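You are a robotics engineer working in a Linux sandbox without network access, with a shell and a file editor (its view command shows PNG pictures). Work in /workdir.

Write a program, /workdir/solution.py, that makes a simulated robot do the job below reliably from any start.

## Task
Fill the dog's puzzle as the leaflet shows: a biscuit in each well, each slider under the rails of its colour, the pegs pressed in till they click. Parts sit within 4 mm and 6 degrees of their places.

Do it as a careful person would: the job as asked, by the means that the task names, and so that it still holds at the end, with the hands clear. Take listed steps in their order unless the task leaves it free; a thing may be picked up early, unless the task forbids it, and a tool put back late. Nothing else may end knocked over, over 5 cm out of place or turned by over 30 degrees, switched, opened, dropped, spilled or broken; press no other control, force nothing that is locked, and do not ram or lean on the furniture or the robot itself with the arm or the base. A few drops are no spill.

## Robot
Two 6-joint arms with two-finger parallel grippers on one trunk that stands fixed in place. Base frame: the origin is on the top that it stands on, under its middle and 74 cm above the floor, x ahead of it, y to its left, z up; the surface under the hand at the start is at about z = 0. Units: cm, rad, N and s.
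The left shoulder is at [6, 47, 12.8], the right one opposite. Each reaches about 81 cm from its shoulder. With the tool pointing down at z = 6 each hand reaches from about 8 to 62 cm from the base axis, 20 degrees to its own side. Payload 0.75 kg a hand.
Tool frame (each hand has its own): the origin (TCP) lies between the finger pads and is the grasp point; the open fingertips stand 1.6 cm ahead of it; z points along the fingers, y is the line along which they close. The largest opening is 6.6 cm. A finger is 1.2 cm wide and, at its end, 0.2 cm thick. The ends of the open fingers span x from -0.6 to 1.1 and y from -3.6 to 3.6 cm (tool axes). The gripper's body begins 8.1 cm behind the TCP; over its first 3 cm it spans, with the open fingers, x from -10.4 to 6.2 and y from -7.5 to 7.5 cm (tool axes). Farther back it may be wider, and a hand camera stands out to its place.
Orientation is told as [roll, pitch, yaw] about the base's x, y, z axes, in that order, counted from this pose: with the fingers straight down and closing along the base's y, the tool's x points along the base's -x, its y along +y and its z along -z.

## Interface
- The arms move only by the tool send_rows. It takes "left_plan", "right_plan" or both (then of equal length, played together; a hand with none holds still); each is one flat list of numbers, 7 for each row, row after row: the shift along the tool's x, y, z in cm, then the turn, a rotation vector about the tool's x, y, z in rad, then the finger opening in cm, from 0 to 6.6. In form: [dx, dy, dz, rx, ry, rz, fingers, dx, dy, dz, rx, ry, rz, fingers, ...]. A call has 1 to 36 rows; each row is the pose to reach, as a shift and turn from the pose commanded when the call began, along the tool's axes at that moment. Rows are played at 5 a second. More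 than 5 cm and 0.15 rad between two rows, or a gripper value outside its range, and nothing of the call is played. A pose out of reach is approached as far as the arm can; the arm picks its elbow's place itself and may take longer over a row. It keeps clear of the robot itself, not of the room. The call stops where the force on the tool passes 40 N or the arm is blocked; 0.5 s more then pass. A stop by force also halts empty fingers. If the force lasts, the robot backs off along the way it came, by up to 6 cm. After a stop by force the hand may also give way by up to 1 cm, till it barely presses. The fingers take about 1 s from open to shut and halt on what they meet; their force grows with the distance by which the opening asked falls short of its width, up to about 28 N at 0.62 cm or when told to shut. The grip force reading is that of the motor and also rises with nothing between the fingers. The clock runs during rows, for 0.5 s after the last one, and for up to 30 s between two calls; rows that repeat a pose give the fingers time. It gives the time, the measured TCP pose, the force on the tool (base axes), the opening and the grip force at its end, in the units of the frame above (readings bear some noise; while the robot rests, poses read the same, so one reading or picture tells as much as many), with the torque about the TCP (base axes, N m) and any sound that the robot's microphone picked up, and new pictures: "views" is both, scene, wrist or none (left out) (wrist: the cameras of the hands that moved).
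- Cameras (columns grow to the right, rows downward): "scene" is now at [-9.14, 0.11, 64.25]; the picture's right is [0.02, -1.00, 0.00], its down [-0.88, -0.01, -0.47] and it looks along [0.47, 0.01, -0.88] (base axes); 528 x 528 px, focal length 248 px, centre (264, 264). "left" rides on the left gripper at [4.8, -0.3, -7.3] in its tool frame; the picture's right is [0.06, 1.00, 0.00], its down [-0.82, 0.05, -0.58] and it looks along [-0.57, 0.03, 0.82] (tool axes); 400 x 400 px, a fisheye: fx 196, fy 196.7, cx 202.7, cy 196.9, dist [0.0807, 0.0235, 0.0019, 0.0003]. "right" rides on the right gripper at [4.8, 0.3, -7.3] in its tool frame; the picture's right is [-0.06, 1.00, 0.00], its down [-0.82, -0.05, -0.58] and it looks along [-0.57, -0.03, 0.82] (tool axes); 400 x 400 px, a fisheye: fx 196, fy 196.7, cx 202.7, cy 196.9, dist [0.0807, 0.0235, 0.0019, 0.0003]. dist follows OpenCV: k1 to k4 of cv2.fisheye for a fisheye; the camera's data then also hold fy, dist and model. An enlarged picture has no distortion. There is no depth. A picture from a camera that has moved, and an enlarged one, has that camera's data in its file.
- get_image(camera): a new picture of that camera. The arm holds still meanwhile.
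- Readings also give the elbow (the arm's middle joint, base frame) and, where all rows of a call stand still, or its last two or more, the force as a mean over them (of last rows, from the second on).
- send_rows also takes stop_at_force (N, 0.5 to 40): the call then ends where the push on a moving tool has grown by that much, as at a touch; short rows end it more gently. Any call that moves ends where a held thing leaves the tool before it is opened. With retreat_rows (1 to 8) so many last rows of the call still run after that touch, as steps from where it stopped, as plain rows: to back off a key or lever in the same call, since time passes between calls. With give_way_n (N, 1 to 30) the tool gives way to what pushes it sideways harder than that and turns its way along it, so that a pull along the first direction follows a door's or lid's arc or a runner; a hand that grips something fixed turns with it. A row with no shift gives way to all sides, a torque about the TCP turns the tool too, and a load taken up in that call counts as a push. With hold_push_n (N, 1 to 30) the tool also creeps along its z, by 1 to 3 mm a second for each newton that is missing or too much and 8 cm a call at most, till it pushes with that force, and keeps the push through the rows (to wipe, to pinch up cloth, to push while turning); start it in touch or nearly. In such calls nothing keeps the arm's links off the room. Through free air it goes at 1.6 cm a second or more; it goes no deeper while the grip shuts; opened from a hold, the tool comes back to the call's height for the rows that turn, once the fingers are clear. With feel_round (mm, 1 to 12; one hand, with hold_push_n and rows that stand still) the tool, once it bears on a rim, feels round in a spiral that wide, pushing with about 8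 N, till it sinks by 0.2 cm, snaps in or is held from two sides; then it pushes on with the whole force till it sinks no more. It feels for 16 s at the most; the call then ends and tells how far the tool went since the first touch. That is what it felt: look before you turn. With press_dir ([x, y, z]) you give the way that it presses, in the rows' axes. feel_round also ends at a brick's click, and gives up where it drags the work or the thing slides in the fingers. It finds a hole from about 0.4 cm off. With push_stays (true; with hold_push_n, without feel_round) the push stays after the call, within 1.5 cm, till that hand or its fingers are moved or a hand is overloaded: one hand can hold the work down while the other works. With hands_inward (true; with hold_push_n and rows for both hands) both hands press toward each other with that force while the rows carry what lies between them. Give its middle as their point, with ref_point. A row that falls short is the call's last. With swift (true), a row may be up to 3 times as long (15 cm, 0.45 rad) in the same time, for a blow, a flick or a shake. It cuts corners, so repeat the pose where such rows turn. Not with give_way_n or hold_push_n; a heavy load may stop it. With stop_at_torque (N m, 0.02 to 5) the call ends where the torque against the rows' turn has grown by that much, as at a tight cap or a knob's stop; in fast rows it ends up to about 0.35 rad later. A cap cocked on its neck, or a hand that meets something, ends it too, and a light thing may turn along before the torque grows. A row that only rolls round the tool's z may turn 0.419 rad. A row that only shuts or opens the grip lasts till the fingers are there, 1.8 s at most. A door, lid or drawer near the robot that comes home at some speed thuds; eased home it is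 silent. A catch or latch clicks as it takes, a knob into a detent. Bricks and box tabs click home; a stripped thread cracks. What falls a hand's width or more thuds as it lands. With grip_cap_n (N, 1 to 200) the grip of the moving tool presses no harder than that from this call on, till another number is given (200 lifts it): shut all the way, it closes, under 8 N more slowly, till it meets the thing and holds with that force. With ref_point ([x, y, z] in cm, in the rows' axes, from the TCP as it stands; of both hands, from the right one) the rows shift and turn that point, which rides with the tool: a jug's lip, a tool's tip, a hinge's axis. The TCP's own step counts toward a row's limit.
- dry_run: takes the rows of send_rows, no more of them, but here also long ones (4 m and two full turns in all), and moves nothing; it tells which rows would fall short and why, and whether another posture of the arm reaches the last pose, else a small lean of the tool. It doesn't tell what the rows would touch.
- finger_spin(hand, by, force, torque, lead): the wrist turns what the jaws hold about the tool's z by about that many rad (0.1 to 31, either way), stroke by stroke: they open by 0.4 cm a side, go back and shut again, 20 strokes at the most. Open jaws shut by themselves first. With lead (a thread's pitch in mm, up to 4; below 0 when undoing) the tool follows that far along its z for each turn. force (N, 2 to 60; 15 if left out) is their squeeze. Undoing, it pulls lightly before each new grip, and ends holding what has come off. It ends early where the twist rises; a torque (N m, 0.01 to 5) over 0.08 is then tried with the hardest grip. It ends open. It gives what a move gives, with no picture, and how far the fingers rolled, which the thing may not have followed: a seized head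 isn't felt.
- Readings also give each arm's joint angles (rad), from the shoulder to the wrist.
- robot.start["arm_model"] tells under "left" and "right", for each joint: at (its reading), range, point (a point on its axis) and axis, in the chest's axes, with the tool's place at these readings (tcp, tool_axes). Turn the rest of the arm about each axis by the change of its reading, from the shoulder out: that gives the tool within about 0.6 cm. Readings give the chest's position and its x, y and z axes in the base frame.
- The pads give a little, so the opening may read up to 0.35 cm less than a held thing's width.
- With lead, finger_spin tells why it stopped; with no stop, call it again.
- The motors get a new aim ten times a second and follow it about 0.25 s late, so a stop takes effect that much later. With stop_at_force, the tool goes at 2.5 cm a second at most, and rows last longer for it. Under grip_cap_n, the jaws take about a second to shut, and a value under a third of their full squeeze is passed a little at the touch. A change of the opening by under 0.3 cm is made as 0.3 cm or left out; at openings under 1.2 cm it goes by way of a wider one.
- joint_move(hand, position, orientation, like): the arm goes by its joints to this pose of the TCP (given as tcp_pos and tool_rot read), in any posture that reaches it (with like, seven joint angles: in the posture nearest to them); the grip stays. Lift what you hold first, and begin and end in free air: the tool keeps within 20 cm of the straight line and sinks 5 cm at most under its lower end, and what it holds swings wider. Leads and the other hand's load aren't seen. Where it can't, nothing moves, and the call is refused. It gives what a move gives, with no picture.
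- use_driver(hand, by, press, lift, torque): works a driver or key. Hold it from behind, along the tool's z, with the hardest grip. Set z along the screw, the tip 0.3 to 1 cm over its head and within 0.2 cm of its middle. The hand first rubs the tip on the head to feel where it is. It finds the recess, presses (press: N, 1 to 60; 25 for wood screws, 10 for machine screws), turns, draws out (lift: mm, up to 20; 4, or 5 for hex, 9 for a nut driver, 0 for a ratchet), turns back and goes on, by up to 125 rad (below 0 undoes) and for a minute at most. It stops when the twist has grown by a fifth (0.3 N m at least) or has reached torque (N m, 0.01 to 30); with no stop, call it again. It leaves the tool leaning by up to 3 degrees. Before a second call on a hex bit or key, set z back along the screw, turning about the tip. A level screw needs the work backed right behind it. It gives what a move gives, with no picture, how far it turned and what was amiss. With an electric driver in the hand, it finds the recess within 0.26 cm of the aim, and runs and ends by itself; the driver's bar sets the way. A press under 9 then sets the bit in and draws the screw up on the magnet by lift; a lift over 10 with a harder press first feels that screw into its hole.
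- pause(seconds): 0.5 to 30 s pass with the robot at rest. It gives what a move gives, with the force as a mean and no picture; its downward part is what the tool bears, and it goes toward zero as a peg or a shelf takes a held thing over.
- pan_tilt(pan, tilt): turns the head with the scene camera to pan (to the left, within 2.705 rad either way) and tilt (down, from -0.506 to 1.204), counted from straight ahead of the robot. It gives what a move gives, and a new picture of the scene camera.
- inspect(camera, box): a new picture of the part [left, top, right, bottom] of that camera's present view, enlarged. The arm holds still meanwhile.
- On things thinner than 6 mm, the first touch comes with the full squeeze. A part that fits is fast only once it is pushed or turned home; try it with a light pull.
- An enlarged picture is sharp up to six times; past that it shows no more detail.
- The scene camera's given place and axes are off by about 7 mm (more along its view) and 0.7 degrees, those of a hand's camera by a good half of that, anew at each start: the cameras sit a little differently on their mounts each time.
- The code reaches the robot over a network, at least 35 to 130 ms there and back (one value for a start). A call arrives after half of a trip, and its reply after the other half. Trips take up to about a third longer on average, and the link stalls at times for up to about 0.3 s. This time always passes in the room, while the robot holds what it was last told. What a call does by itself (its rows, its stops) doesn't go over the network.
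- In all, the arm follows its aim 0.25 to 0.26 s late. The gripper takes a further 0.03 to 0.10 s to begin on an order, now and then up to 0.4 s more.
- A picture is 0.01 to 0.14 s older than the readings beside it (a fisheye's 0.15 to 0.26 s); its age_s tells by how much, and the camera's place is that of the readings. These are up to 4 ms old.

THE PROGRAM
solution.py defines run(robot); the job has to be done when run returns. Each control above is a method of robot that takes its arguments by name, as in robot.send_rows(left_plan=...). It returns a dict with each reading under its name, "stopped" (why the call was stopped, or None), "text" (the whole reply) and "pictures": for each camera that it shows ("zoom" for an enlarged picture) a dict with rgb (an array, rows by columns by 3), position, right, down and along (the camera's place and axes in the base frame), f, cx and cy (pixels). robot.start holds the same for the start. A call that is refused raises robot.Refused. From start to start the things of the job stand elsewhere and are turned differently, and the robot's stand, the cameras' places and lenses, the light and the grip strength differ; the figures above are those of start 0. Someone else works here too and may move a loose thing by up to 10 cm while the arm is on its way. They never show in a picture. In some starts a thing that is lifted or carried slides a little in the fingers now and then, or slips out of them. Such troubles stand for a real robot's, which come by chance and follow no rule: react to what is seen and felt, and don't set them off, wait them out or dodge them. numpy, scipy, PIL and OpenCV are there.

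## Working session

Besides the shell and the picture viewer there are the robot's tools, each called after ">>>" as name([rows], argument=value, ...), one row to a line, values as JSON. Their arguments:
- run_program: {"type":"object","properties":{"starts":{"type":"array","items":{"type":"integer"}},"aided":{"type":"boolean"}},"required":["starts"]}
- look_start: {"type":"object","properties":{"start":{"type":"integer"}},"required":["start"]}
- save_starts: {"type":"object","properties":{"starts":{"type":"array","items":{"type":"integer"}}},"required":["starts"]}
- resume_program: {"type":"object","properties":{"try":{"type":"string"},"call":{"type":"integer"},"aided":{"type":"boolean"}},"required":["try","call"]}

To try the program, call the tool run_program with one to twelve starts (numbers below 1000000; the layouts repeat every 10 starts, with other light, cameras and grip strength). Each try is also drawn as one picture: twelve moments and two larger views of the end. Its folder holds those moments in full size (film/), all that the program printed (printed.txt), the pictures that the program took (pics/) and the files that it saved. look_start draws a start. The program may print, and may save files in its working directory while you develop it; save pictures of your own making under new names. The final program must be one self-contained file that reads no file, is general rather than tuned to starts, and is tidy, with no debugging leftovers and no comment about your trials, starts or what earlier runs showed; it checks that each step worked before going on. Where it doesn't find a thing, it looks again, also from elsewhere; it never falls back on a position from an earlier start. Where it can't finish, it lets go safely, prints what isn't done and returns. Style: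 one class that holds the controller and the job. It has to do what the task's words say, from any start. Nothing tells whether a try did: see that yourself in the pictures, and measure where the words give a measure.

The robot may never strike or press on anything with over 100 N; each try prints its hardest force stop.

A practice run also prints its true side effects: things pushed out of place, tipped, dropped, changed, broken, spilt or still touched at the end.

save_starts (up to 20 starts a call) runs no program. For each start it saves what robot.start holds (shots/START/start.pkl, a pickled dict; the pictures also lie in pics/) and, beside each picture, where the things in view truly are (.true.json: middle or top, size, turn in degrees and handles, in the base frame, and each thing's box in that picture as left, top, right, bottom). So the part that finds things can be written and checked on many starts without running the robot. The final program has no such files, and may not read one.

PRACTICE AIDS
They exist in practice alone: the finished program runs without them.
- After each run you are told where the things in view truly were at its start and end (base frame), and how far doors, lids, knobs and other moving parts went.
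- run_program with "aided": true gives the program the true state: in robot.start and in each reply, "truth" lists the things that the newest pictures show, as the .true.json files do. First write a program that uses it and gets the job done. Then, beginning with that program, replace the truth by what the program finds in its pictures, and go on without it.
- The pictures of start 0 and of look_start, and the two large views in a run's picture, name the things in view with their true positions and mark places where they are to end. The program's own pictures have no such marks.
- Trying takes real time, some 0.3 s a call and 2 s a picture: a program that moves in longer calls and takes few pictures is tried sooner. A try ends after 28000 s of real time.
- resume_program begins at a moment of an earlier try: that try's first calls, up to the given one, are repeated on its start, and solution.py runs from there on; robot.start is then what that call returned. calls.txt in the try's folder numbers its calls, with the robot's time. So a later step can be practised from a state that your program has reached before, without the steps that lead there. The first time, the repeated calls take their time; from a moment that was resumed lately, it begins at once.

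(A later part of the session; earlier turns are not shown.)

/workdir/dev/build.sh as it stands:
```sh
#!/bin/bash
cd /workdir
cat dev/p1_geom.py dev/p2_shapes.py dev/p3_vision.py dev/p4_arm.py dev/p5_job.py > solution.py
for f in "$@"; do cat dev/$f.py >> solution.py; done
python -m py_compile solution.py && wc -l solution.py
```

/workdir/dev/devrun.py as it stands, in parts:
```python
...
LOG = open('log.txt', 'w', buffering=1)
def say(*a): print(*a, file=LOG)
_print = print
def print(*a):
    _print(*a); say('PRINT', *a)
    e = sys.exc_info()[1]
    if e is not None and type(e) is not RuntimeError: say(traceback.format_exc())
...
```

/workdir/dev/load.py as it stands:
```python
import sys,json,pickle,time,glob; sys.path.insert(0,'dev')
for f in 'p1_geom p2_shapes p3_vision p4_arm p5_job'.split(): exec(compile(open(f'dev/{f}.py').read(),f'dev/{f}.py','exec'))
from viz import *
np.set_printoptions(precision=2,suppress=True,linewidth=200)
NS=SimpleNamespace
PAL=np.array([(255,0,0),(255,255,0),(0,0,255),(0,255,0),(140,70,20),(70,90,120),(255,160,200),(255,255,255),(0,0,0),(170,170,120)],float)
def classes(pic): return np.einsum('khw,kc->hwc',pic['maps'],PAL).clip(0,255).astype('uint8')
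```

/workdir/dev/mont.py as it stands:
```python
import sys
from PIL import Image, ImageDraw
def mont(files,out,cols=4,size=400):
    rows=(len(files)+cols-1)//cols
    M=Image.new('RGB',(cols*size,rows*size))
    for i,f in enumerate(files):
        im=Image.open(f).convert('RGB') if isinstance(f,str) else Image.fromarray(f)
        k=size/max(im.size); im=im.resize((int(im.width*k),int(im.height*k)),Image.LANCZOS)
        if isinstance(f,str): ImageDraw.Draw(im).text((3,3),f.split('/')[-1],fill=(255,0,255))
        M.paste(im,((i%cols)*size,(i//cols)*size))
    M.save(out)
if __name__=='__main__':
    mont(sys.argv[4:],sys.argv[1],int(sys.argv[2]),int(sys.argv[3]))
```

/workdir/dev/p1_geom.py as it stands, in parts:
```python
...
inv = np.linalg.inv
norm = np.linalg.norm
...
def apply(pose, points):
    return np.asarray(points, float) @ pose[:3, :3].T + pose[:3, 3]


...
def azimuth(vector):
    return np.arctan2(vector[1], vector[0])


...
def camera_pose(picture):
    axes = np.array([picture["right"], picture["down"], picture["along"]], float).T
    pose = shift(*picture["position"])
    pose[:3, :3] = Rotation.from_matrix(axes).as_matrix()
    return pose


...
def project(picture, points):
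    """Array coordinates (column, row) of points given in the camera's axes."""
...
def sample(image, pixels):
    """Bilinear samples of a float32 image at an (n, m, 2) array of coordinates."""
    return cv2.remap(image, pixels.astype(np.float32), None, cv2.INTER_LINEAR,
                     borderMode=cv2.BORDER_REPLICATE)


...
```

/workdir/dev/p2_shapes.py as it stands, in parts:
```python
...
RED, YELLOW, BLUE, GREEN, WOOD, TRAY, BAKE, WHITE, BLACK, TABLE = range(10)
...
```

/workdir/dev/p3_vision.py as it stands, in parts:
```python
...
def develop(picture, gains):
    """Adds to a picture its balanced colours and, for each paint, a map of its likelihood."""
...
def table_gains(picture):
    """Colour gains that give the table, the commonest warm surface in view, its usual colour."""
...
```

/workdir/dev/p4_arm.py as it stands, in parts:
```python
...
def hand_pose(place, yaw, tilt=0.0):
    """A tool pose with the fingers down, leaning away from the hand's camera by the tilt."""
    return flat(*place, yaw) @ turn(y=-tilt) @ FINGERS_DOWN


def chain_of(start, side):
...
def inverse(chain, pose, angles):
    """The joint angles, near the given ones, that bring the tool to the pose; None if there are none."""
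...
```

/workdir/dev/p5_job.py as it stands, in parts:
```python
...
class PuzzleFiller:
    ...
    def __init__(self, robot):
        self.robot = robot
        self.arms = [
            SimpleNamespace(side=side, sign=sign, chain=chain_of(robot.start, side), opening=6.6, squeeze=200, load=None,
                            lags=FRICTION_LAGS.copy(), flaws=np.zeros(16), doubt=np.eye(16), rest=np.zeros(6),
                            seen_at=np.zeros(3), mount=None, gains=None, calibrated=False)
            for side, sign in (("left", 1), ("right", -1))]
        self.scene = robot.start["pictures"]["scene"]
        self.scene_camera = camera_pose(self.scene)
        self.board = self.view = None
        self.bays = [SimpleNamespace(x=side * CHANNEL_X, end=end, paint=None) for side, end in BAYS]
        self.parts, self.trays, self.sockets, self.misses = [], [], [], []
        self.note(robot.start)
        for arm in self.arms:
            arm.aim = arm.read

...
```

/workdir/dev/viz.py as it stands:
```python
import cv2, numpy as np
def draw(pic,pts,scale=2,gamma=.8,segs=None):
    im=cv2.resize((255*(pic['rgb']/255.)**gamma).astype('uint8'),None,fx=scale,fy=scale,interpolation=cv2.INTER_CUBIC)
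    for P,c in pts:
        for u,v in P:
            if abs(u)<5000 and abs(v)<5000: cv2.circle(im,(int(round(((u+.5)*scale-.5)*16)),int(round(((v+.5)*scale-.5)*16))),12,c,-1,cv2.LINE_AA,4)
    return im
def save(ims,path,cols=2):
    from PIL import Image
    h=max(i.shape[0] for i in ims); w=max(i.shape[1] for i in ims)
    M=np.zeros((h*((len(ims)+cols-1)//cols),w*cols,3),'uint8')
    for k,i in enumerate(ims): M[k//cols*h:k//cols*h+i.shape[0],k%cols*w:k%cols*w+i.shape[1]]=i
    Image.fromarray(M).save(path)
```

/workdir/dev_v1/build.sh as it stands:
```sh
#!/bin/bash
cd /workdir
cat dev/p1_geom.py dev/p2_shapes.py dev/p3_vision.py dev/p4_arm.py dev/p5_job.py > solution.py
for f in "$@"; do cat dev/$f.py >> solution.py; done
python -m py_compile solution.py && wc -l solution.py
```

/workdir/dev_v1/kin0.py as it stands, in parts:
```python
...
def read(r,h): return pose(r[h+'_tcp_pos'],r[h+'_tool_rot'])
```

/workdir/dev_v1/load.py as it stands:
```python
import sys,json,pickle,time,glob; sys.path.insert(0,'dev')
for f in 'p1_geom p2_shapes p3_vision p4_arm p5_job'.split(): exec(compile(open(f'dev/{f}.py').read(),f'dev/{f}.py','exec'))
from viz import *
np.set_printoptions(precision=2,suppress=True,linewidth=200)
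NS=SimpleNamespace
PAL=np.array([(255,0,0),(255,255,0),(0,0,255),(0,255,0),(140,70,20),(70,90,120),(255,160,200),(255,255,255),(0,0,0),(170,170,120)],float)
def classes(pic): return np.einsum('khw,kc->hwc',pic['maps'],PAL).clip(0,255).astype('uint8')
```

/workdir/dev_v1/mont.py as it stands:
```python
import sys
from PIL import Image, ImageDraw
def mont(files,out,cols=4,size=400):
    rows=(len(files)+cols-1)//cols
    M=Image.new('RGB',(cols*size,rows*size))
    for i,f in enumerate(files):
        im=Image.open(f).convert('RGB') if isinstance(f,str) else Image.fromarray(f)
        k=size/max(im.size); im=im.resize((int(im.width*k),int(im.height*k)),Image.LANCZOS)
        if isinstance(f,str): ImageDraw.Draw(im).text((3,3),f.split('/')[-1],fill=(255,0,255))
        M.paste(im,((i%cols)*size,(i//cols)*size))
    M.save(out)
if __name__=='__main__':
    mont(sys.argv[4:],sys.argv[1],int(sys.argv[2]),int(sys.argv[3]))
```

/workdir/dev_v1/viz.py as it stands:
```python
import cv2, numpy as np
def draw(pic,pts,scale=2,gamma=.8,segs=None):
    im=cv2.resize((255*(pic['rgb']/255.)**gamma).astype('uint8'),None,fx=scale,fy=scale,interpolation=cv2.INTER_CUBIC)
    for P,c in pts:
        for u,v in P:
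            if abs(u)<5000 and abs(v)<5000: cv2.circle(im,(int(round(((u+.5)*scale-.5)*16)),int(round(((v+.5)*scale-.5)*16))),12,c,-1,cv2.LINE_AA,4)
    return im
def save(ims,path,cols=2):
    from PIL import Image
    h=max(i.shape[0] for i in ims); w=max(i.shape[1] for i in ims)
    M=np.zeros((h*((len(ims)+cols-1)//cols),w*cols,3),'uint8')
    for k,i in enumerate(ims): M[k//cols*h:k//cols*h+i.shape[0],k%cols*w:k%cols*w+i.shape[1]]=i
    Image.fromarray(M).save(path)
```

>>> run_program(starts=[9,27], aided=true)

```text
start 9: the program crashed; ended at 3 s after 1 calls; force stops 0; side effects: none; picture: runs/011_start9/film.png
truly, at the start (base frame, cm): dog puzzle board middle [22.7, -5.4, 1.7], turned -94.0 degrees; bone biscuit middle [19.9, -24.9, 1.6], turned 5.0 degrees; red slider middle [20.0, 16.9, 2.4], turned -90.0 degrees; bone biscuit middle [19.9, -29.8, 1.6], turned -5.0 degrees; yellow slider middle [20.0, 26.5, 2.4], turned -90.0 degrees; bone biscuit middle [19.9, -34.7, 1.6], turned 5.0 degrees; blue slider middle [29.0, 16.9, 2.4], turned -90.0 degrees; bone biscuit middle [19.9, -39.6, 1.6], turned -5.0 degrees; green slider middle [29.0, 26.5, 2.4], turned -90.0 degrees; locking peg middle [27.7, -28.2, 3.5], turned -90.0 degrees; locking peg middle [27.7, -36.2, 3.5], turned -90.0 degrees; locking peg middle [34.2, -28.2, 3.5], turned -90.0 degrees; locking peg middle [34.2, -36.2, 3.5], turned -90.0 degrees; leaflet middle [53.4, -42.6, 13.3], turned -93.0 degrees; slider board middle [24.5, 21.7, 0.5], turned -90.0 degrees; biscuit board middle [26.7, -32.2, 1.1], turned -90.0 degrees
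truly, at the end (base frame, cm): dog puzzle board middle [22.7, -5.4, 1.7], turned -94.0 degrees; bone biscuit middle [19.9, -24.9, 1.6], turned 5.0 degrees; red slider middle [20.0, 16.9, 2.4], turned -90.0 degrees; bone biscuit middle [19.9, -29.8, 1.6], turned -5.0 degrees; yellow slider middle [20.0, 26.5, 2.4], turned -90.0 degrees; bone biscuit middle [19.9, -34.7, 1.6], turned 5.0 degrees; blue slider middle [29.0, 16.9, 2.4], turned -90.0 degrees; bone biscuit middle [19.9, -39.6, 1.6], turned -5.0 degrees; green slider middle [29.0, 26.5, 2.4], turned -90.0 degrees; locking peg middle [27.7, -28.2, 3.5], turned -90.0 degrees; locking peg middle [27.7, -36.2, 3.5], turned -90.0 degrees; locking peg middle [34.2, -28.2, 3.5], turned -90.0 degrees; locking peg middle [34.2, -36.2, 3.5], turned -90.0 degrees; slider board middle [24.5, 21.7, 0.5], turned -90.0 degrees; leaflet middle [53.4, -42.6, 13.3], turned -93.0 degrees; biscuit board middle [26.7, -32.2, 1.1], turned -90.0 degrees
olution.py", line 1376, in run
    try: Dev(spy).run()
         ~~~~~~~~~~~~^^
  File "solution.py", line 1263, in run
    self.survey(steps[0])
    ~~~~~~~~~~~^^^^^^^^^^
  File "solution.py", line 1358, in survey
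    super().survey(*a); say(f'survey {s.k} #{s.robot.n} board', s.board.pose[:2, 3], round(np.degrees(yaw_of(s.board.pose)), 1), 'seated', sum(bool(p.bay) for p in s.parts), ' | '.join(f"{p.kind[0]}{p.paint if p.paint<4 else ''} {p.score:.2f} {apply(inv(s.board.pose),p.pose[:3,3]).round(1)}{'' if p.pose[2,2]>.9 else ' lying'}" for p in s.parts if not p.bay))
    ~~~~~~~~~~~~~~^^^^
  File "solution.py", line 921, in survey
    self.park(arm)
    ~~~~~~~~~^^^^^
  File "solution.py", line 782, in park
    self.move(arm, tool, self.over(arm, tool[:3, 3], max(tool[2, 3], 12)), home, stride=3.5, touching=True)
    ~~~~~~~~~^^^^^^^^^^^^^^^^^^^^^^^^^^^^^^^^^^^^^^^^^^^^^^^^^^^^^^^^^^^^^^^^^^^^^^^^^^^^^^^^^^^^^^^^^^^^^^
  File "solution.py", line 1364, in move
    super().move(arm, *goals, **kw); m = gap(s.tool(arm), goals[-1])
    ~~~~~~~~~~~~^^^^^^^^^^^^^^^^^^^
  File "solution.py", line 718, in move
    self.drive(arm, path, touching)
    ~~~~~~~~~~^^^^^^^^^^^^^^^^^^^^^
  File "solution.py", line 702, in drive
    self.play(arm, aims)
    ~~~~~~~~~^^^^^^^^^^^
  File "solution.py", line 681, in play
    self.note(self.robot.send_rows(**{arm.side + "_plan": plan}, grip_cap_n=arm.squeeze))
              ~~~~~~~~~~~~~~~~~~~~^^^^^^^^^^^^^^^^^^^^^^^^^^^^^^^^^^^^^^^^^^^^^^^^^^^^^^
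  File "solution.py", line 1306, in call
    if extra: say(f'  #{s.n} t={s.t} {name}', extra)
              ~~~^^^^^^^^^^^^^^^^^^^^^^^^^^^^^^^^^^^
  File "solution.py", line 1293, in say
    def say(*a): print(*a, file=LOG)
                 ~~~~~^^^^^^^^^^^^^^
TypeError: print() got an unexpected keyword argument 'file'

During handling of the above exception, another exception occurred:

Traceback (most recent call last):
  File "solution.py", line 1377, in run
    except Exception: say(traceback.format_exc()); _print(traceback.format_exc()[-300:])
                      ~~~^^^^^^^^^^^^^^^^^^^^^^^^
  File "solution.py", line 1293, in say
    def say(*a): print(*a, file=LOG)
                 ~~~~~^^^^^^^^^^^^^^
TypeError: print() got an unexpected keyword argument 'file'

start 27: the program crashed; ended at 6 s after 1 calls; force stops 0; side effects: none; picture: runs/011_start27/film.png
truly, at the start (base frame, cm): dog puzzle board middle [25.2, 1.7, 1.7], turned -90.0 degrees; bone biscuit middle [20.7, -18.9, 1.6], turned 0.0 degrees; red slider middle [20.0, 21.9, 2.4], turned -90.0 degrees; bone biscuit middle [20.3, -23.7, 1.6], turned -10.0 degrees; yellow slider middle [20.0, 31.5, 2.4], turned -90.0 degrees; bone biscuit middle [19.8, -28.6, 1.6], turned 0.0 degrees; blue slider middle [29.0, 21.9, 2.4], turned -90.0 degrees; bone biscuit middle [19.4, -33.5, 1.6], turned -10.0 degrees; green slider middle [29.0, 31.5, 2.4], turned -90.0 degrees; locking peg middle [28.2, -22.8, 3.5], turned -95.0 degrees; locking peg middle [27.4, -30.8, 3.5], turned -95.0 degrees; locking peg middle [34.6, -23.4, 3.5], turned -95.0 degrees; locking peg middle [33.9, -31.4, 3.5], turned -95.0 degrees; leaflet middle [51.4, -39.6, 13.3], turned -93.0 degrees;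 biscuit board middle [26.8, -26.7, 1.1], turned -95.0 degrees; slider board middle [24.5, 26.7, 0.5], turned -90.0 degrees
truly, at the end (base frame, cm): dog puzzle board middle [25.2, 1.7, 1.7], turned -90.0 degrees; bone biscuit middle [20.7, -18.9, 1.6], turned 0.0 degrees; red slider middle [20.0, 21.9, 2.4], turned -90.0 degrees; bone biscuit middle [20.3, -23.7, 1.6], turned -10.0 degrees; yellow slider middle [20.0, 31.5, 2.4], turned -90.0 degrees; bone biscuit middle [19.8, -28.6, 1.6], turned 0.0 degrees; blue slider middle [29.0, 21.9, 2.4], turned -90.0 degrees; bone biscuit middle [19.4, -33.5, 1.6], turned -10.0 degrees; green slider middle [29.0, 31.5, 2.4], turned -90.0 degrees; locking peg middle [28.2, -22.8, 3.5], turned -95.0 degrees; locking peg middle [27.4, -30.8, 3.5], turned -95.0 degrees; locking peg middle [34.6, -23.4, 3.5], turned -95.0 degrees; locking peg middle [33.9, -31.4, 3.5], turned -95.0 degrees; leaflet middle [51.4, -39.6, 13.3], turned -93.0 degrees; slider board middle [24.5, 26.7, 0.5], turned -90.0 degrees; biscuit board middle [26.8, -26.7, 1.1], turned -95.0 degrees
", line 1376, in run
    try: Dev(spy).run()
         ~~~~~~~~~~~~^^
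  File "solution.py", line 1263, in run
    self.survey(steps[0])
    ~~~~~~~~~~~^^^^^^^^^^
  File "solution.py", line 1358, in survey
    super().survey(*a); say(f'survey {s.k} #{s.robot.n} board', s.board.pose[:2, 3], round(np.degrees(yaw_of(s.board.pose)), 1), 'seated', sum(bool(p.bay) for p in s.parts), ' | '.join(f"{p.kind[0]}{p.paint if p.paint<4 else ''} {p.score:.2f} {apply(inv(s.board.pose),p.pose[:3,3]).round(1)}{'' if p.pose[2,2]>.9 else ' lying'}" for p in s.parts if not p.bay))
    ~~~~~~~~~~~~~~^^^^
  File "solution.py", line 921, in survey
    self.park(arm)
    ~~~~~~~~~^^^^^
  File "solution.py", line 782, in park
    self.move(arm, tool, self.over(arm, tool[:3, 3], max(tool[2, 3], 12)), home, stride=3.5, touching=True)
    ~~~~~~~~~^^^^^^^^^^^^^^^^^^^^^^^^^^^^^^^^^^^^^^^^^^^^^^^^^^^^^^^^^^^^^^^^^^^^^^^^^^^^^^^^^^^^^^^^^^^^^^
  File "solution.py", line 1365, in move
    say(f'  move #{s.robot.n} {arm.side[0]} {"T" if kw.get("touching") else ""} to {apply(inv(s.board.pose), goals[-1][:3,3]) if s.board else ""} off {m[:3]} {np.degrees(m[3:]).round(1)} F {s.F(arm).round(0)} lag {(s.lag(arm)*1000).round(0)}' + (f' load {apply(inv(s.board.pose), s.load_pose(arm)[:3,3])} w {arm.width}' if arm.load else ''))
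    ~~~^^^^^^^^^^^^^^^^^^^^^^^^^^^^^^^^^^^^^^^^^^^^^^^^^^^^^^^^^^^^^^^^^^^^^^^^^^^^^^^^^^^^^^^^^^^^^^^^^^^^^^^^^^^^^^^^^^^^^^^^^^^^^^^^^^^^^^^^^^^^^^^^^^^^^^^^^^^^^^^^^^^^^^^^^^^^^^^^^^^^^^^^^^^^^^^^^^^^^^^^^^^^^^^^^^^^^^^^^^^^^^^^^^^^^^^^^^^^^^^^^^^^^^^^^^^^^^^^^^^^^^^^^^^^^^^^^^^^^^^^^^^^^^^^^^^^^^^^^^^^^^^^^^^^^^^^^^^^^^^^^^^^^^^^^^^^^^
  File "solution.py", line 1293, in say
    def say(*a): print(*a, file=LOG)
                 ~~~~~^^^^^^^^^^^^^^
TypeError: print() got an unexpected keyword argument 'file'

During handling of the above exception, another exception occurred:

Traceback (most recent call last):
  File "solution.py", line 1377, in run
    except Exception: say(traceback.format_exc()); _print(traceback.format_exc()[-300:])
                      ~~~^^^^^^^^^^^^^^^^^^^^^^^^
  File "solution.py", line 1293, in say
    def say(*a): print(*a, file=LOG)
                 ~~~~~^^^^^^^^^^^^^^
TypeError: print() got an unexpected keyword argument 'file'
```

```bash
cd /workdir; python - <<'E'
p='dev/devrun.py'; s=open(p).read()
s=s.replace('''def say(*a): print(*a, file=LOG)
_print = print
''','''_print = print
def say(*a): _print(*a, file=LOG)
''')
open(p,'w').write(s)
E
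dev/build.sh devrun; rm -rf runs/011_*
```

```text
1379 solution.py
```

>>> run_program(starts=[9], aided=true)

```text
start 9: the program ran to its end; ended at 78 s after 21 calls; force stops 0; side effects: none; picture: runs/012_start9/film.png
truly, at the start (base frame, cm): dog puzzle board middle [22.7, -5.4, 1.7], turned -94.0 degrees; bone biscuit middle [19.9, -24.9, 1.6], turned 5.0 degrees; red slider middle [20.0, 16.9, 2.4], turned -90.0 degrees; bone biscuit middle [19.9, -29.8, 1.6], turned -5.0 degrees; yellow slider middle [20.0, 26.5, 2.4], turned -90.0 degrees; bone biscuit middle [19.9, -34.7, 1.6], turned 5.0 degrees; blue slider middle [29.0, 16.9, 2.4], turned -90.0 degrees; bone biscuit middle [19.9, -39.6, 1.6], turned -5.0 degrees; green slider middle [29.0, 26.5, 2.4], turned -90.0 degrees; locking peg middle [27.7, -28.2, 3.5], turned -90.0 degrees; locking peg middle [27.7, -36.2, 3.5], turned -90.0 degrees; locking peg middle [34.2, -28.2, 3.5], turned -90.0 degrees; locking peg middle [34.2, -36.2, 3.5], turned -90.0 degrees; leaflet middle [53.4, -42.6, 13.3], turned -93.0 degrees; slider board middle [24.5, 21.7, 0.5], turned -90.0 degrees; biscuit board middle [26.7, -32.2, 1.1], turned -90.0 degrees
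truly, at the end (base frame, cm): dog puzzle board middle [22.7, -5.4, 1.7], turned -94.0 degrees; bone biscuit middle [19.9, -24.9, 1.6], turned 5.0 degrees; red slider middle [20.0, 16.9, 2.4], turned -90.0 degrees; bone biscuit middle [19.9, -29.8, 1.6], turned -5.0 degrees; yellow slider middle [20.0, 26.5, 2.4], turned -90.0 degrees; bone biscuit middle [19.9, -34.7, 1.6], turned 5.0 degrees; blue slider middle [29.0, 16.9, 2.4], turned -90.0 degrees; bone biscuit middle [19.9, -39.6, 1.6], turned -5.0 degrees; green slider middle [29.0, 26.5, 2.4], turned -90.0 degrees; locking peg middle [27.7, -28.2, 3.5], turned -90.0 degrees; locking peg middle [27.7, -36.2, 3.5], turned -90.0 degrees; locking peg middle [34.2, -28.2, 3.5], turned -90.0 degrees; locking peg middle [34.2, -36.2, 3.5], turned -90.0 degrees; slider board middle [24.5, 21.7, 0.5], turned -90.0 degrees; leaflet middle [53.4, -42.6, 13.3], turned -93.0 degrees; biscuit board middle [26.7, -32.2, 1.1], turned -90.0 degrees
e commanded pose is now the measured one)
Trying again: the left arm was stopped (stopped in row 15 (left hand): the arm was blocked (upper arm on something outside); the commanded pose is now the measured one)
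Trying again: the left arm was stopped (stopped in row 17 (left hand): the arm was blocked (upper arm on something outside); the commanded pose is now the measured one)
Trying again: the left arm was stopped (stopped in row 15 (left hand): the arm was blocked (upper arm on something outside); the commanded pose is now the measured one)
Trying again: the left arm was stopped (stopped in row 17 (left hand): the arm was blocked (upper arm on something outside); the commanded pose is now the measured one)
Trying again: the left arm was stopped (stopped in row 18 (left hand): the arm was blocked (upper arm on something outside); the commanded pose is now the measured one)
Trying again: the left arm was stopped (stopped in row 17 (left hand): the arm was blocked (upper arm on something outside); the commanded pose is now the measured one)
Trying again: the left arm was stopped (stopped in row 16 (left hand): the arm was blocked (upper arm on something outside); the commanded pose is now the measured one)
Trying again: the left arm was stopped (stopped in row 17 (left hand): the arm was blocked (upper arm on something outside); the commanded pose is now the measured one)
Trying again: the left arm was stopped (stopped in row 17 (left hand): the arm was blocked (upper arm on something outside); the commanded pose is now the measured one)
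Trying again: the left arm was stopped (stopped in row 16 (left hand): the arm was blocked (upper arm on something outside); the commanded pose is now the measured one)
Trying again: the left arm was stopped (stopped in row 16 (left hand): the arm was blocked (upper arm on something outside); the commanded pose is now the measured one)
Trying again: the left arm was stopped (stopped in row 17 (left hand): the arm was blocked (upper arm on something outside); the commanded pose is now the measured one)
Trying again: the left arm was stopped (stopped in row 16 (left hand): the arm was blocked (upper arm on something outside); the commanded pose is now the measured one)
Not done: 4 of the biscuits.
Not done: 4 of the sliders.
Not done: 4 of the pegs.
The arms aren't parked: the left arm was stopped (stopped in row 16 (left hand): the arm was blocked (upper arm on something outside); the commanded pose is now the measured one)
```

```bash
cd /workdir; head -12 runs/012_start9/log.txt | cut -c1-400; python - <<'E'
import pickle,numpy as np
c=pickle.load(open('runs/012_start9/calls.pkl','rb'))
for n,k,r in c[:3]:
    print(n,{a:b for a,b in r.items() if a.startswith('left')})
for i in range(30):
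    s=pickle.load(open(f'shots/{i}/start.pkl','rb'))
    print(i,s['left_tcp_pos'],s['left_tool_rot'],s['left_elbow'],'|',s['right_tcp_pos'],s['right_elbow'], s['head pan, tilt'])
E
```

```text
  #1 t=2.5 send_rows {'stopped': 'stopped in row 9 (left hand): the arm was blocked (upper arm on something outside); the commanded pose is now the measured one', 'hardest press of base, trunk or arm so far': '45 N', 'stops so far': 1, 'stopped in row 9 (left hand)': 'the arm was blocked (upper arm on something outside); the commanded pose is now the measured one'}
PRINT Trying again: the left arm was stopped (stopped in row 9 (left hand): the arm was blocked (upper arm on something outside); the commanded pose is now the measured one)
  #2 t=6.7 send_rows {'stopped': 'stopped in row 17 (left hand): the arm was blocked (upper arm on something outside); the commanded pose is now the measured one', 'hardest press of base, trunk or arm so far': '47 N', 'stops so far': 2, 'stopped in row 17 (left hand)': 'the arm was blocked (upper arm on something outside); the commanded pose is now the measured one'}
PRINT Trying again: the left arm was stopped (stopped in row 17 (left hand): the arm was blocked (upper arm on something outside); the commanded pose is now the measured one)
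  #3 t=10.1 send_rows {'stopped': 'stopped in row 15 (left hand): the arm was blocked (upper arm on something outside); the commanded pose is now the measured one', 'hardest press of base, trunk or arm so far': '47 N', 'stops so far': 3, 'stopped in row 15 (left hand)': 'the arm was blocked (upper arm on something outside); the commanded pose is now the measured one'}
PRINT Trying again: the left arm was stopped (stopped in row 15 (left hand): the arm was blocked (upper arm on something outside); the commanded pose is now the measured one)
  #4 t=13.3 send_rows {'stopped': 'stopped in row 14 (left hand): the arm was blocked (upper arm on something outside); the commanded pose is now the measured one', 'hardest press of base, trunk or arm so far': '47 N', 'stops so far': 4, 'stopped in row 14 (left hand)': 'the arm was blocked (upper arm on something outside); the commanded pose is now the measured one'}
PRINT Trying again: the left arm was stopped (stopped in row 14 (left hand): the arm was blocked (upper arm on something outside); the commanded pose is now the measured one)
  #5 t=17.2 send_rows {'stopped': 'stopped in row 16 (left hand): the arm was blocked (upper arm on something outside); the commanded pose is now the measured one', 'hardest press of base, trunk or arm so far': '47 N', 'stops so far': 5, 'stopped in row 16 (left hand)': 'the arm was blocked (upper arm on something outside); the commanded pose is now the measured one'}
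PRINT Trying again: the left arm was stopped (stopped in row 16 (left hand): the arm was blocked (upper arm on something outside); the commanded pose is now the measured one)
  #6 t=20.7 send_rows {'stopped': 'stopped in row 15 (left hand): the arm was blocked (upper arm on something outside); the commanded pose is now the measured one', 'hardest press of base, trunk or arm so far': '47 N', 'stops so far': 6, 'stopped in row 15 (left hand)': 'the arm was blocked (upper arm on something outside); the commanded pose is now the measured one'}
PRINT Trying again: the left arm was stopped (stopped in row 15 (left hand): the arm was blocked (upper arm on something outside); the commanded pose is now the measured one)
send_rows {'left_tcp_pos': [22.82, 42.4, 21.9], 'left_tool_rot': [-0.004, -0.009, 0.588], 'left_wrist_force': [-1.0, -0.2, -2.3], 'left_wrist_torque': [-0.05, 0.01, -0.01], 'left_opening': 6.61, 'left_gripper_force': 0.1, 'left_joint angles': [0.272, -0.625, 0.0, 2.154, -0.003, 1.604, 0.859], 'left_elbow': [-6.3, 50.41, 40.6], "left joints allow a turn about the tool's z of": [3.84, -2.094]}
send_rows {'left_tcp_pos': [22.5, 42.32, 21.97], 'left_tool_rot': [-0.002, 0.005, 0.449], 'left_wrist_force': [0.6, -0.3, -0.1], 'left_wrist_torque': [0.02, 0.06, -0.02], 'left_opening': 6.61, 'left_gripper_force': 0.0, 'left_joint angles': [0.271, -0.627, 0.0, 2.152, 0.005, 1.62, 0.719], 'left_elbow': [-6.3, 50.41, 40.6], "left joints allow a turn about the tool's z of": [3.665, -2.269]}
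send_rows {'left_tcp_pos': [22.5, 42.47, 21.96], 'left_tool_rot': [0.005, 0.002, 0.302], 'left_wrist_force': [0.3, -0.9, 0.7], 'left_wrist_torque': [-0.01, 0.11, 0.0], 'left_opening': 6.61, 'left_gripper_force': 0.1, 'left_joint angles': [0.271, -0.627, 0.0, 2.152, -0.002, 1.621, 0.572], 'left_elbow': [-6.3, 50.41, 40.6], "left joints allow a turn about the tool's z of": [3.491, -2.443]}
0 [39.55, 46.98, 20.4] [0.002, 0.012, 0.002] [9.9, 46.98, 43.1] | [28.78, -30.44, 35.33] [6.6, -46.5, 43.41] [0.016, 1.077]
1 [35.28, 3.77, 21.97] [0.014, 0.009, 0.0] [19.81, 26.6, 30.89] | [32.98, -25.72, 24.55] [9.61, -44.2, 42.99] [-0.019, 1.079]
2 [29.04, 0.01, 21.92] [0.014, 0.007, -0.002] [16.9, 24.69, 30.71] | [30.49, -28.65, 33.98] [8.21, -45.39, 43.3] [-0.024, 1.044]
3 [39.68, 47.05, 27.54] [0.0, 0.009, -0.002] [10.22, 47.0, 43.11] | [29.78, -33.07, 27.89] [4.4, -48.01, 43.3] [-0.033, 1.201]
4 [39.54, 47.07, 20.42] [0.0, 0.01, -0.002] [9.92, 47.01, 43.1] | [27.54, -31.47, 33.0] [4.61, -47.98, 43.3] [0.072, 1.176]
5 [35.22, 4.1, 21.92] [0.014, 0.008, -0.001] [19.5, 27.11, 31.79] | [40.95, -39.31, 27.2] [12.2, -45.58, 42.7] [0.037, 0.997]
6 [28.93, 2.02, 22.08] [0.01, 0.005, -0.002] [15.91, 27.6, 34.29] | [34.73, -40.3, 31.65] [6.81, -46.79, 43.4] [-0.003, 1.066]
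7 [28.96, 1.88, 21.99] [0.014, 0.007, -0.002] [15.99, 27.4, 34.1] | [34.0, -24.41, 25.29] [10.89, -43.0, 42.71] [0.017, 1.117]
8 [35.21, 4.02, 21.96] [0.012, 0.009, -0.002] [19.6, 26.99, 31.61] | [33.91, -33.14, 30.07] [7.92, -46.09, 43.28] [0.019, 1.049]
9 [39.57, 47.02, 20.46] [-0.002, 0.01, -0.001] [9.9, 47.0, 43.11] | [33.39, -45.47, 34.02] [5.5, -47.0, 43.41] [-0.103, 1.187]
10 [39.56, 46.98, 20.41] [0.002, 0.012, 0.002] [9.9, 47.0, 43.1] | [28.97, -30.21, 32.85] [6.11, -46.89, 43.4] [-0.038, 1.201]
11 [28.79, 4.09, 26.56] [0.012, 0.007, 0.0] [16.0, 28.19, 34.8] | [32.25, -30.8, 34.87] [8.89, -45.19, 43.19] [0.005, 1.059]
12 [39.56, 47.07, 20.38] [-0.002, 0.011, -0.002] [9.9, 46.99, 43.09] | [27.48, -22.36, 30.41] [8.48, -44.11, 43.11] [-0.023, 1.121]
13 [28.98, 1.41, 22.08] [0.012, 0.005, -0.002] [16.11, 26.89, 33.5] | [29.81, -36.31, 26.95] [2.8, -48.4, 43.21] [0.024, 1.124]
14 [28.93, 2.16, 22.0] [0.014, 0.005, -0.002] [15.81, 27.81, 34.41] | [31.33, -27.73, 29.2] [8.1, -45.39, 43.29] [-0.059, 1.201]
15 [39.58, 47.08, 21.79] [0.0, 0.01, -0.002] [9.81, 47.02, 43.11] | [38.18, -32.86, 22.26] [10.99, -44.81, 42.9] [-0.026, 1.112]
16 [35.25, 3.6, 22.01] [0.012, 0.007, -0.002] [19.9, 26.38, 30.6] | [37.5, -43.13, 26.92] [8.12, -46.72, 43.29] [-0.009, 1.063]
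17 [34.79, 6.55, 22.03] [0.012, 0.009, -0.002] [18.0, 30.11, 35.28] | [42.7, -34.42, 24.24] [14.61, -44.01, 42.03] [-0.026, 0.911]
18 [28.94, 1.78, 21.96] [0.014, 0.007, -0.002] [16.01, 27.3, 33.9] | [40.02, -36.15, 24.49] [11.7, -45.18, 42.81] [0.0, 1.019]
19 [39.62, 47.04, 24.29] [-0.002, 0.01, -0.002] [9.8, 47.0, 43.1] | [38.68, -43.98, 24.85] [9.0, -46.71, 43.2] [-0.124, 1.145]
20 [28.95, 1.28, 21.94] [0.016, 0.007, -0.002] [16.17, 26.62, 33.22] | [28.14, -31.0, 33.69] [5.38, -47.39, 43.41] [0.038, 1.141]
21 [29.05, -0.32, 21.95] [0.014, 0.007, 0.0] [17.3, 23.81, 29.28] | [30.58, -33.24, 32.27] [5.72, -47.19, 43.41] [-0.014, 0.949]
22 [29.04, 0.39, 21.9] [0.014, 0.007, -0.002] [16.7, 25.41, 31.59] | [33.02, -25.65, 25.51] [9.69, -43.99, 43.02] [0.009, 1.133]
23 [28.99, 1.14, 22.03] [0.012, 0.005, -0.002] [16.31, 26.51, 33.0] | [33.24, -37.99, 31.04] [5.92, -47.0, 43.4] [-0.105, 1.166]
24 [29.04, -0.17, 21.98] [0.014, 0.005, -0.002] [17.11, 24.3, 29.99] | [32.25, -35.55, 26.48] [5.11, -47.39, 43.41] [0.072, 1.18]
25 [29.02, -0.61, 22.0] [0.011, 0.003, -0.002] [17.5, 23.09, 28.0] | [27.62, -22.18, 32.74] [9.12, -43.41, 42.99] [-0.016, 1.122]
26 [39.62, 46.99, 20.53] [0.001, 0.007, -0.005] [9.89, 47.01, 43.1] | [31.73, -27.28, 30.82] [8.89, -44.78, 43.19] [0.007, 1.201]
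27 [28.98, -0.03, 21.97] [0.014, 0.007, -0.003] [16.9, 24.6, 30.6] | [37.67, -35.14, 28.94] [10.3, -45.39, 42.98] [-0.028, 1.105]
28 [35.27, 3.59, 21.95] [0.013, 0.009, -0.002] [19.9, 26.3, 30.5] | [30.97, -36.38, 24.66] [3.59, -47.98, 43.32] [0.079, 0.923]
29 [39.68, 47.03, 27.95] [-0.002, 0.009, -0.002] [10.19, 46.98, 43.12] | [36.65, -44.27, 28.49] [7.38, -46.91, 43.41] [-0.098, 1.002]
```

View /workdir/runs/012_start9/film.png

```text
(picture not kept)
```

```bash
cd /workdir; ls shots/9 shots/9/pics; python dev/mont.py /tmp/m.jpg 4 400 $(for i in 0 1 2 3 4 5 6 7 8 9 19 29; do echo shots/$i/pics/*scene.png; done)
```

```text
shots/9:
pics
start.pkl

shots/9/pics:
000_left.json
000_left.png
000_left.true.json
000_right.json
000_right.png
000_right.true.json
000_scene.json
000_scene.png
000_scene.true.json
```

View /tmp/m.jpg

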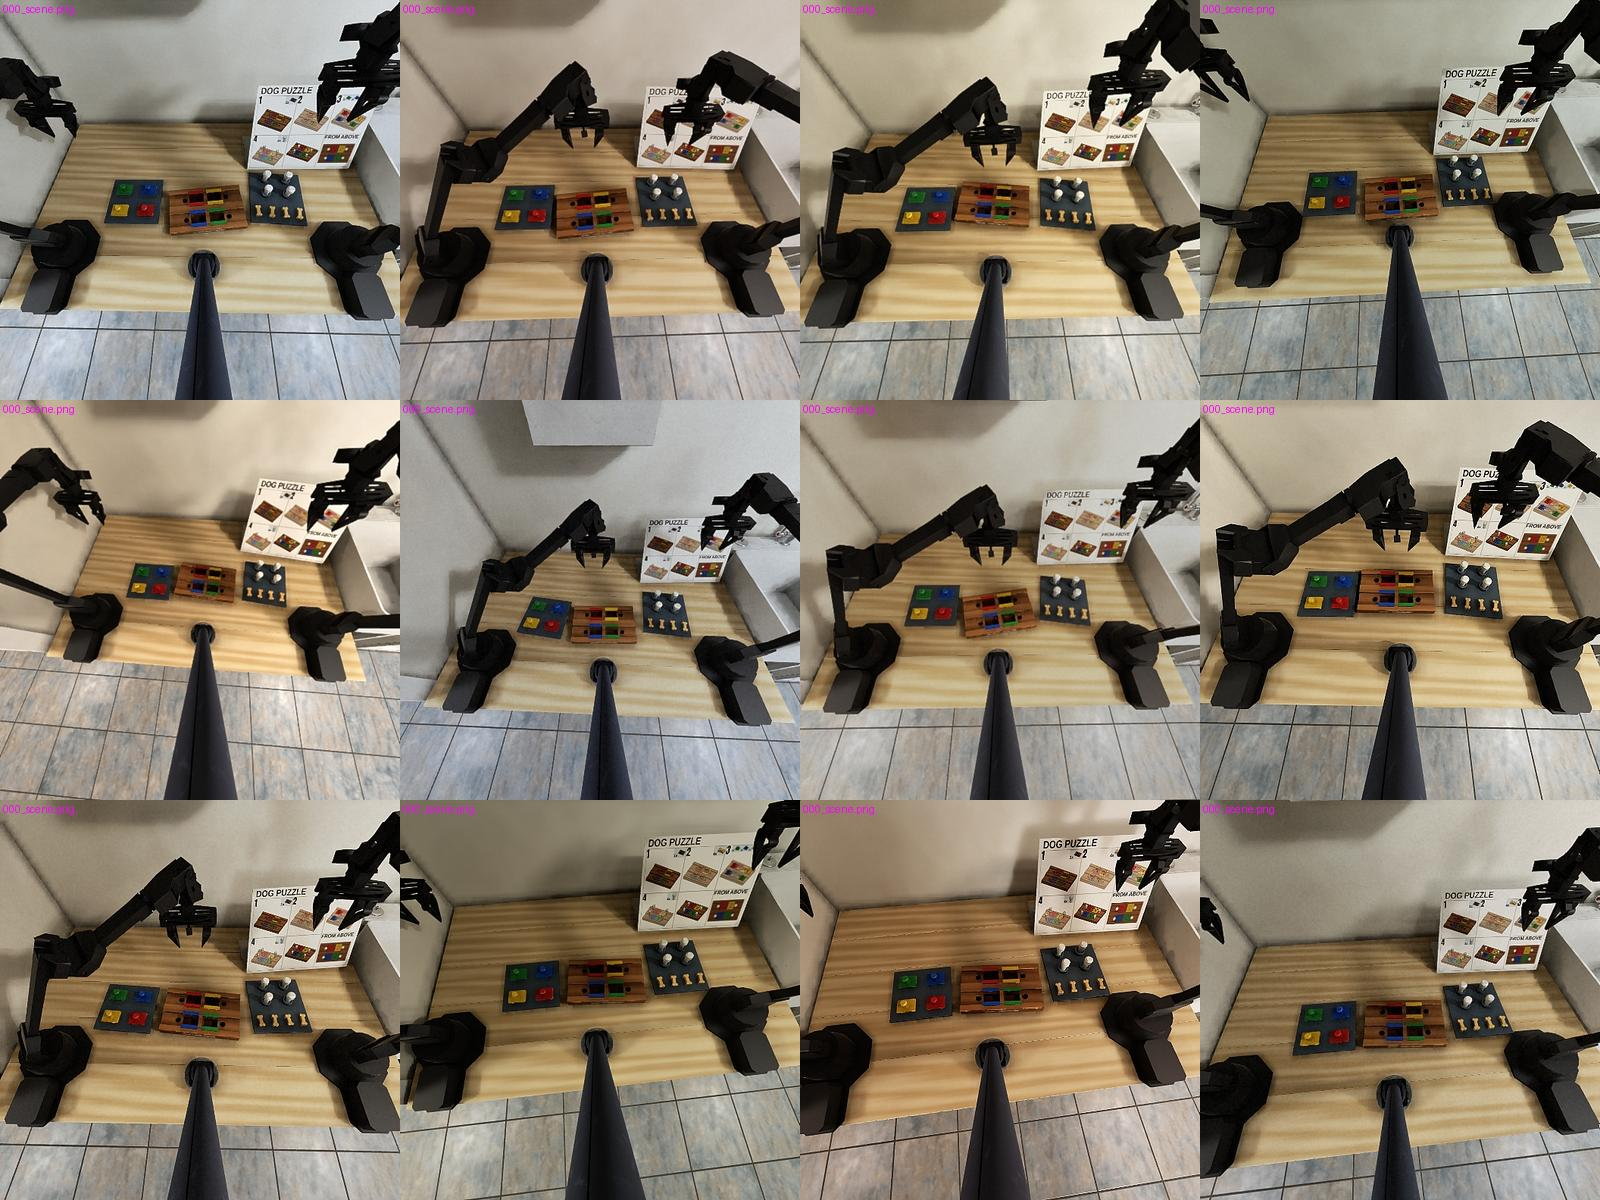

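```bash
cd /workdir; grep -n "home = " dev_v1/p5_job.py; cat > /tmp/w.py <<'E'
exec(open('dev/load.py').read())
ims=[]
for i in range(30):
    st=pickle.load(open(f'shots/{i}/start.pkl','rb')); p=st['pictures']['scene']; cam=camera_pose(p)
    pic=develop(p,table_gains(p)); like=pic['maps'][TABLE]+pic['maps'][BAKE]+pic['maps'][WOOD]
    X,Y=np.meshgrid(np.arange(80,-30,-.5),np.arange(75,-75,-.5),indexing='ij')
    px=project(p,apply(inv(cam),np.stack([X,Y,0*X],-1)))
    top=sample(like,px); rgb=sample(p['rgb'].astype(np.float32),px)
    def edge(line,coords):
        g=np.convolve(line,[1,1,1,-1,-1,-1],'same'); g[:4]=g[-4:]=0; return coords[g.argmax()]
    out=[edge(top[(X[:,0]>a)&(X[:,0]<b)].mean(0)[:80],Y[0,:80]) for a,b in ((-15,-8),(22,30),(40,48))]
    back=edge(top[:,(Y[0]>20)&(Y[0]<35)].mean(1)[:80],X[:80,0])
    print(i,'left edge',out,'back',back)
    if i in (0,3,4,9,19,29): ims.append(rgb.astype('uint8'))
cv2.imwrite('/tmp/m.jpg',np.vstack([np.hstack(ims[:3]),np.hstack(ims[3:])])[...,::-1])
c=pickle.load(open('runs/010_start0/calls.pkl','rb'))
for side in ('left','right'):
    e=np.array([r[side+'_elbow'] for n,k,r in c if side+'_elbow' in r]); print(side,e.min(0),e.max(0))
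E
python /tmp/w.py
```

```text
162:        home = hand_pose((22, 42 * arm.sign, 22), 0.6 * arm.sign)
0 left edge [np.float64(39.5), np.float64(60.0), np.float64(60.5)] back 68.0
1 left edge [np.float64(42.5), np.float64(59.0), np.float64(40.0)] back 65.0
2 left edge [np.float64(43.5), np.float64(63.0), np.float64(42.5)] back 70.0
3 left edge [np.float64(62.5), np.float64(63.5), np.float64(64.0)] back 63.0
4 left edge [np.float64(61.5), np.float64(62.0), np.float64(62.0)] back 68.5
5 left edge [np.float64(60.5), np.float64(57.0), np.float64(39.5)] back 66.5
6 left edge [np.float64(42.0), np.float64(63.0), np.float64(47.0)] back 67.0
7 left edge [np.float64(41.0), np.float64(62.5), np.float64(44.0)] back 59.5
8 left edge [np.float64(40.5), np.float64(59.0), np.float64(43.0)] back 67.5
9 left edge [np.float64(39.5), np.float64(55.0), np.float64(55.0)] back 65.5
10 left edge [np.float64(42.0), np.float64(63.0), np.float64(63.0)] back 67.5
11 left edge [np.float64(41.5), np.float64(62.5), np.float64(48.5)] back 69.5
12 left edge [np.float64(41.0), np.float64(61.5), np.float64(61.5)] back 67.0
13 left edge [np.float64(62.0), np.float64(61.5), np.float64(43.5)] back 61.5
14 left edge [np.float64(61.0), np.float64(61.0), np.float64(46.0)] back 66.5
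15 left edge [np.float64(41.0), np.float64(61.0), np.float64(60.5)] back 65.0
16 left edge [np.float64(40.5), np.float64(57.5), np.float64(40.0)] back 68.0
17 left edge [np.float64(42.5), np.float64(64.5), np.float64(53.5)] back 71.0
18 left edge [np.float64(41.0), np.float64(61.5), np.float64(44.5)] back 63.5
19 left edge [np.float64(41.0), np.float64(57.0), np.float64(57.5)] back 67.5
20 left edge [np.float64(41.0), np.float64(59.0), np.float64(38.5)] back 60.0
21 left edge [np.float64(41.0), np.float64(61.5), np.float64(61.5)] back 66.5
22 left edge [np.float64(41.0), np.float64(59.0), np.float64(40.0)] back 64.5
23 left edge [np.float64(63.5), np.float64(64.0), np.float64(47.0)] back 64.0
24 left edge [np.float64(41.0), np.float64(55.5), np.float64(64.5)] back 64.0
25 left edge [np.float64(42.0), np.float64(64.0), np.float64(63.5)] back 60.5
26 left edge [np.float64(62.5), np.float64(63.0), np.float64(63.0)] back 68.0
27 left edge [np.float64(41.0), np.float64(55.5), np.float64(71.5)] back 68.0
28 left edge [np.float64(61.0), np.float64(57.5), np.float64(39.5)] back 67.0
29 left edge [np.float64(41.0), np.float64(57.0), np.float64(56.5)] back 67.0
left [-7.4  22.29 29.8 ] [15.3  51.49 43.41]
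right [ -7.51 -52.1   29.88] [ 14.5  -22.09  43.41]
```

```bash
cd /workdir; cat > /tmp/w2.py <<'E'
exec(open('dev/load.py').read())
st=pickle.load(open('shots/9/start.pkl','rb')); ch=chain_of(st,'left'); print(ch.points, ch.angles, ch.limits.T)
def corner(a):
    # upper arm: 30 cm from shoulder along its direction
    r=-0+30*np.sin(a[1]); return np.array([6+r*np.cos(a[0]),47-r*np.sin(a[0])*(1 if ch.axes[0][2]<0 else -1),12.8+30*np.cos(a[1])])
print(ch.axes[0], corner(np.array([0.272,-0.625])))
wall=dict(zip(range(30),[60,59,63,63.5,62,57,63,62.5,59,55,63,62.5,61.5,61.5,61,61,57.5,64.5,61.5,57,59,61.5,59,64,55.5,64,63,55.5,57.5,57]))
for i in range(30):
    T=json.load(open(f'shots/{i}/pics/000_scene.true.json')); T=T if isinstance(T,list) else T['things']
    sl=[t for t in T if t['name'].endswith('slider')]; bd=[t for t in T if 'dog' in t['name']][0]
    t=min(sl,key=lambda t:norm(np.array(t['centre'][:2])-[6,47])); c=np.array(t['centre'])
    row=[]
    for z,tilt,yaw in ((10,0,None),(10,0,t['yaw']),(10,.3,t['yaw']),(10,.6,t['yaw']),(3,.6,t['yaw'])):
        y=azimuth(c[:2]-[6,47]) if yaw is None else np.radians(yaw)
        a=inverse(ch,hand_pose((*c[:2],z),y,tilt),np.array([.8,-.3,2.,0,1.5,0])); row.append(np.nan if a is None else corner(a)[1])
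    print(i,'wall',wall[i],'board',bd['centre'][:2],'near slider',c[:2],round(norm(c[:2]-[6,47]),1),np.round(row,1))
E
python /tmp/w2.py
```

```text
[[ 5.98 47.01  8.01]
 [ 5.98 47.01 12.81]
 [ 9.87 47.02 43.15]
 [29.79 47.06 41.34]
 [39.75 47.08 40.44]
 [39.64 47.07 29.96]] [-0.   -0.07  1.73  0.    1.49 -0.  ] [[-3.05 -1.82  0.03 -3.05 -1.83 -3.05]
 [ 3.05  1.22  3.11  3.05  2.2   3.05]]
[ 0.  0. -1.] [-10.91  51.72  37.13]
0 wall 60 board [20.5, -0.9] near slider [20.  31.5] 20.9 [55.7 55.7 55.7 51.8 49.7]
1 wall 59 board [20.7, 0.8] near slider [20.  31.5] 20.9 [55.7 55.7 55.7 51.8 49.7]
2 wall 63 board [25.5, 0.5] near slider [20.  31.5] 20.9 [55.7 55.7 55.7 51.8 49.7]
3 wall 63.5 board [15.8, -1.0] near slider [15.  31.5] 17.9 [59.8 59.8 61.2 56.3 53.5]
4 wall 62 board [25.3, -0.1] near slider [20.  31.5] 20.9 [55.7 55.7 55.7 51.8 49.7]
5 wall 57 board [20.0, 0.3] near slider [19.6 32.6] 19.8 [56.3 56.3 55.  50.3 48.8]
6 wall 63 board [20.2, -0.2] near slider [20.  31.5] 20.9 [55.7 55.7 55.7 51.8 49.7]
7 wall 62.5 board [25.2, 1.7] near slider [20.  31.5] 20.9 [55.7 55.7 55.7 51.8 49.7]
8 wall 59 board [21.5, 0.3] near slider [19.8 32.4] 20.1 [56.1 56.1 55.2 50.6 49. ]
9 wall 55 board [22.7, -5.4] near slider [20.  26.5] 24.8 [53.4 53.4 55.6 54.7 50.9]
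10 wall 63 board [20.5, -0.9] near slider [20.  31.5] 20.9 [55.7 55.7 55.7 51.8 49.7]
11 wall 62.5 board [20.7, 0.8] near slider [20.  31.5] 20.9 [55.7 55.7 55.7 51.8 49.7]
12 wall 61.5 board [25.5, 0.5] near slider [20.  31.5] 20.9 [55.7 55.7 55.7 51.8 49.7]
13 wall 61.5 board [15.8, -1.0] near slider [15.  31.5] 17.9 [59.8 59.8 61.2 56.3 53.5]
14 wall 61 board [25.3, -0.1] near slider [20.  31.5] 20.9 [55.7 55.7 55.7 51.8 49.7]
15 wall 61 board [20.0, 0.3] near slider [19.6 32.6] 19.8 [56.3 56.3 55.  50.3 48.8]
16 wall 57.5 board [20.2, -0.2] near slider [20.  31.5] 20.9 [55.7 55.7 55.7 51.8 49.7]
17 wall 64.5 board [25.2, 1.7] near slider [20.  31.5] 20.9 [55.7 55.7 55.7 51.8 49.7]
18 wall 61.5 board [21.5, 0.3] near slider [19.8 32.4] 20.1 [56.1 56.1 55.2 50.6 49. ]
19 wall 57 board [22.7, -5.4] near slider [20.  26.5] 24.8 [53.4 53.4 55.6 54.7 50.9]
20 wall 59 board [20.5, -0.9] near slider [20.  31.5] 20.9 [55.7 55.7 55.7 51.8 49.7]
21 wall 61.5 board [20.7, 0.8] near slider [20.  31.5] 20.9 [55.7 55.7 55.7 51.8 49.7]
22 wall 59 board [25.5, 0.5] near slider [20.  31.5] 20.9 [55.7 55.7 55.7 51.8 49.7]
23 wall 64 board [15.8, -1.0] near slider [15.  31.5] 17.9 [59.8 59.8 61.2 56.3 53.5]
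24 wall 55.5 board [25.3, -0.1] near slider [20.  31.5] 20.9 [55.7 55.7 55.7 51.8 49.7]
25 wall 64 board [20.0, 0.3] near slider [19.6 32.6] 19.8 [56.3 56.3 55.  50.3 48.8]
26 wall 63 board [20.2, -0.2] near slider [20.  31.5] 20.9 [55.7 55.7 55.7 51.8 49.7]
27 wall 55.5 board [25.2, 1.7] near slider [20.  31.5] 20.9 [55.7 55.7 55.7 51.8 49.7]
28 wall 57.5 board [21.5, 0.3] near slider [19.8 32.4] 20.1 [56.1 56.1 55.2 50.6 49. ]
29 wall 57 board [22.7, -5.4] near slider [20.  26.5] 24.8 [53.4 53.4 55.6 54.7 50.9]
```

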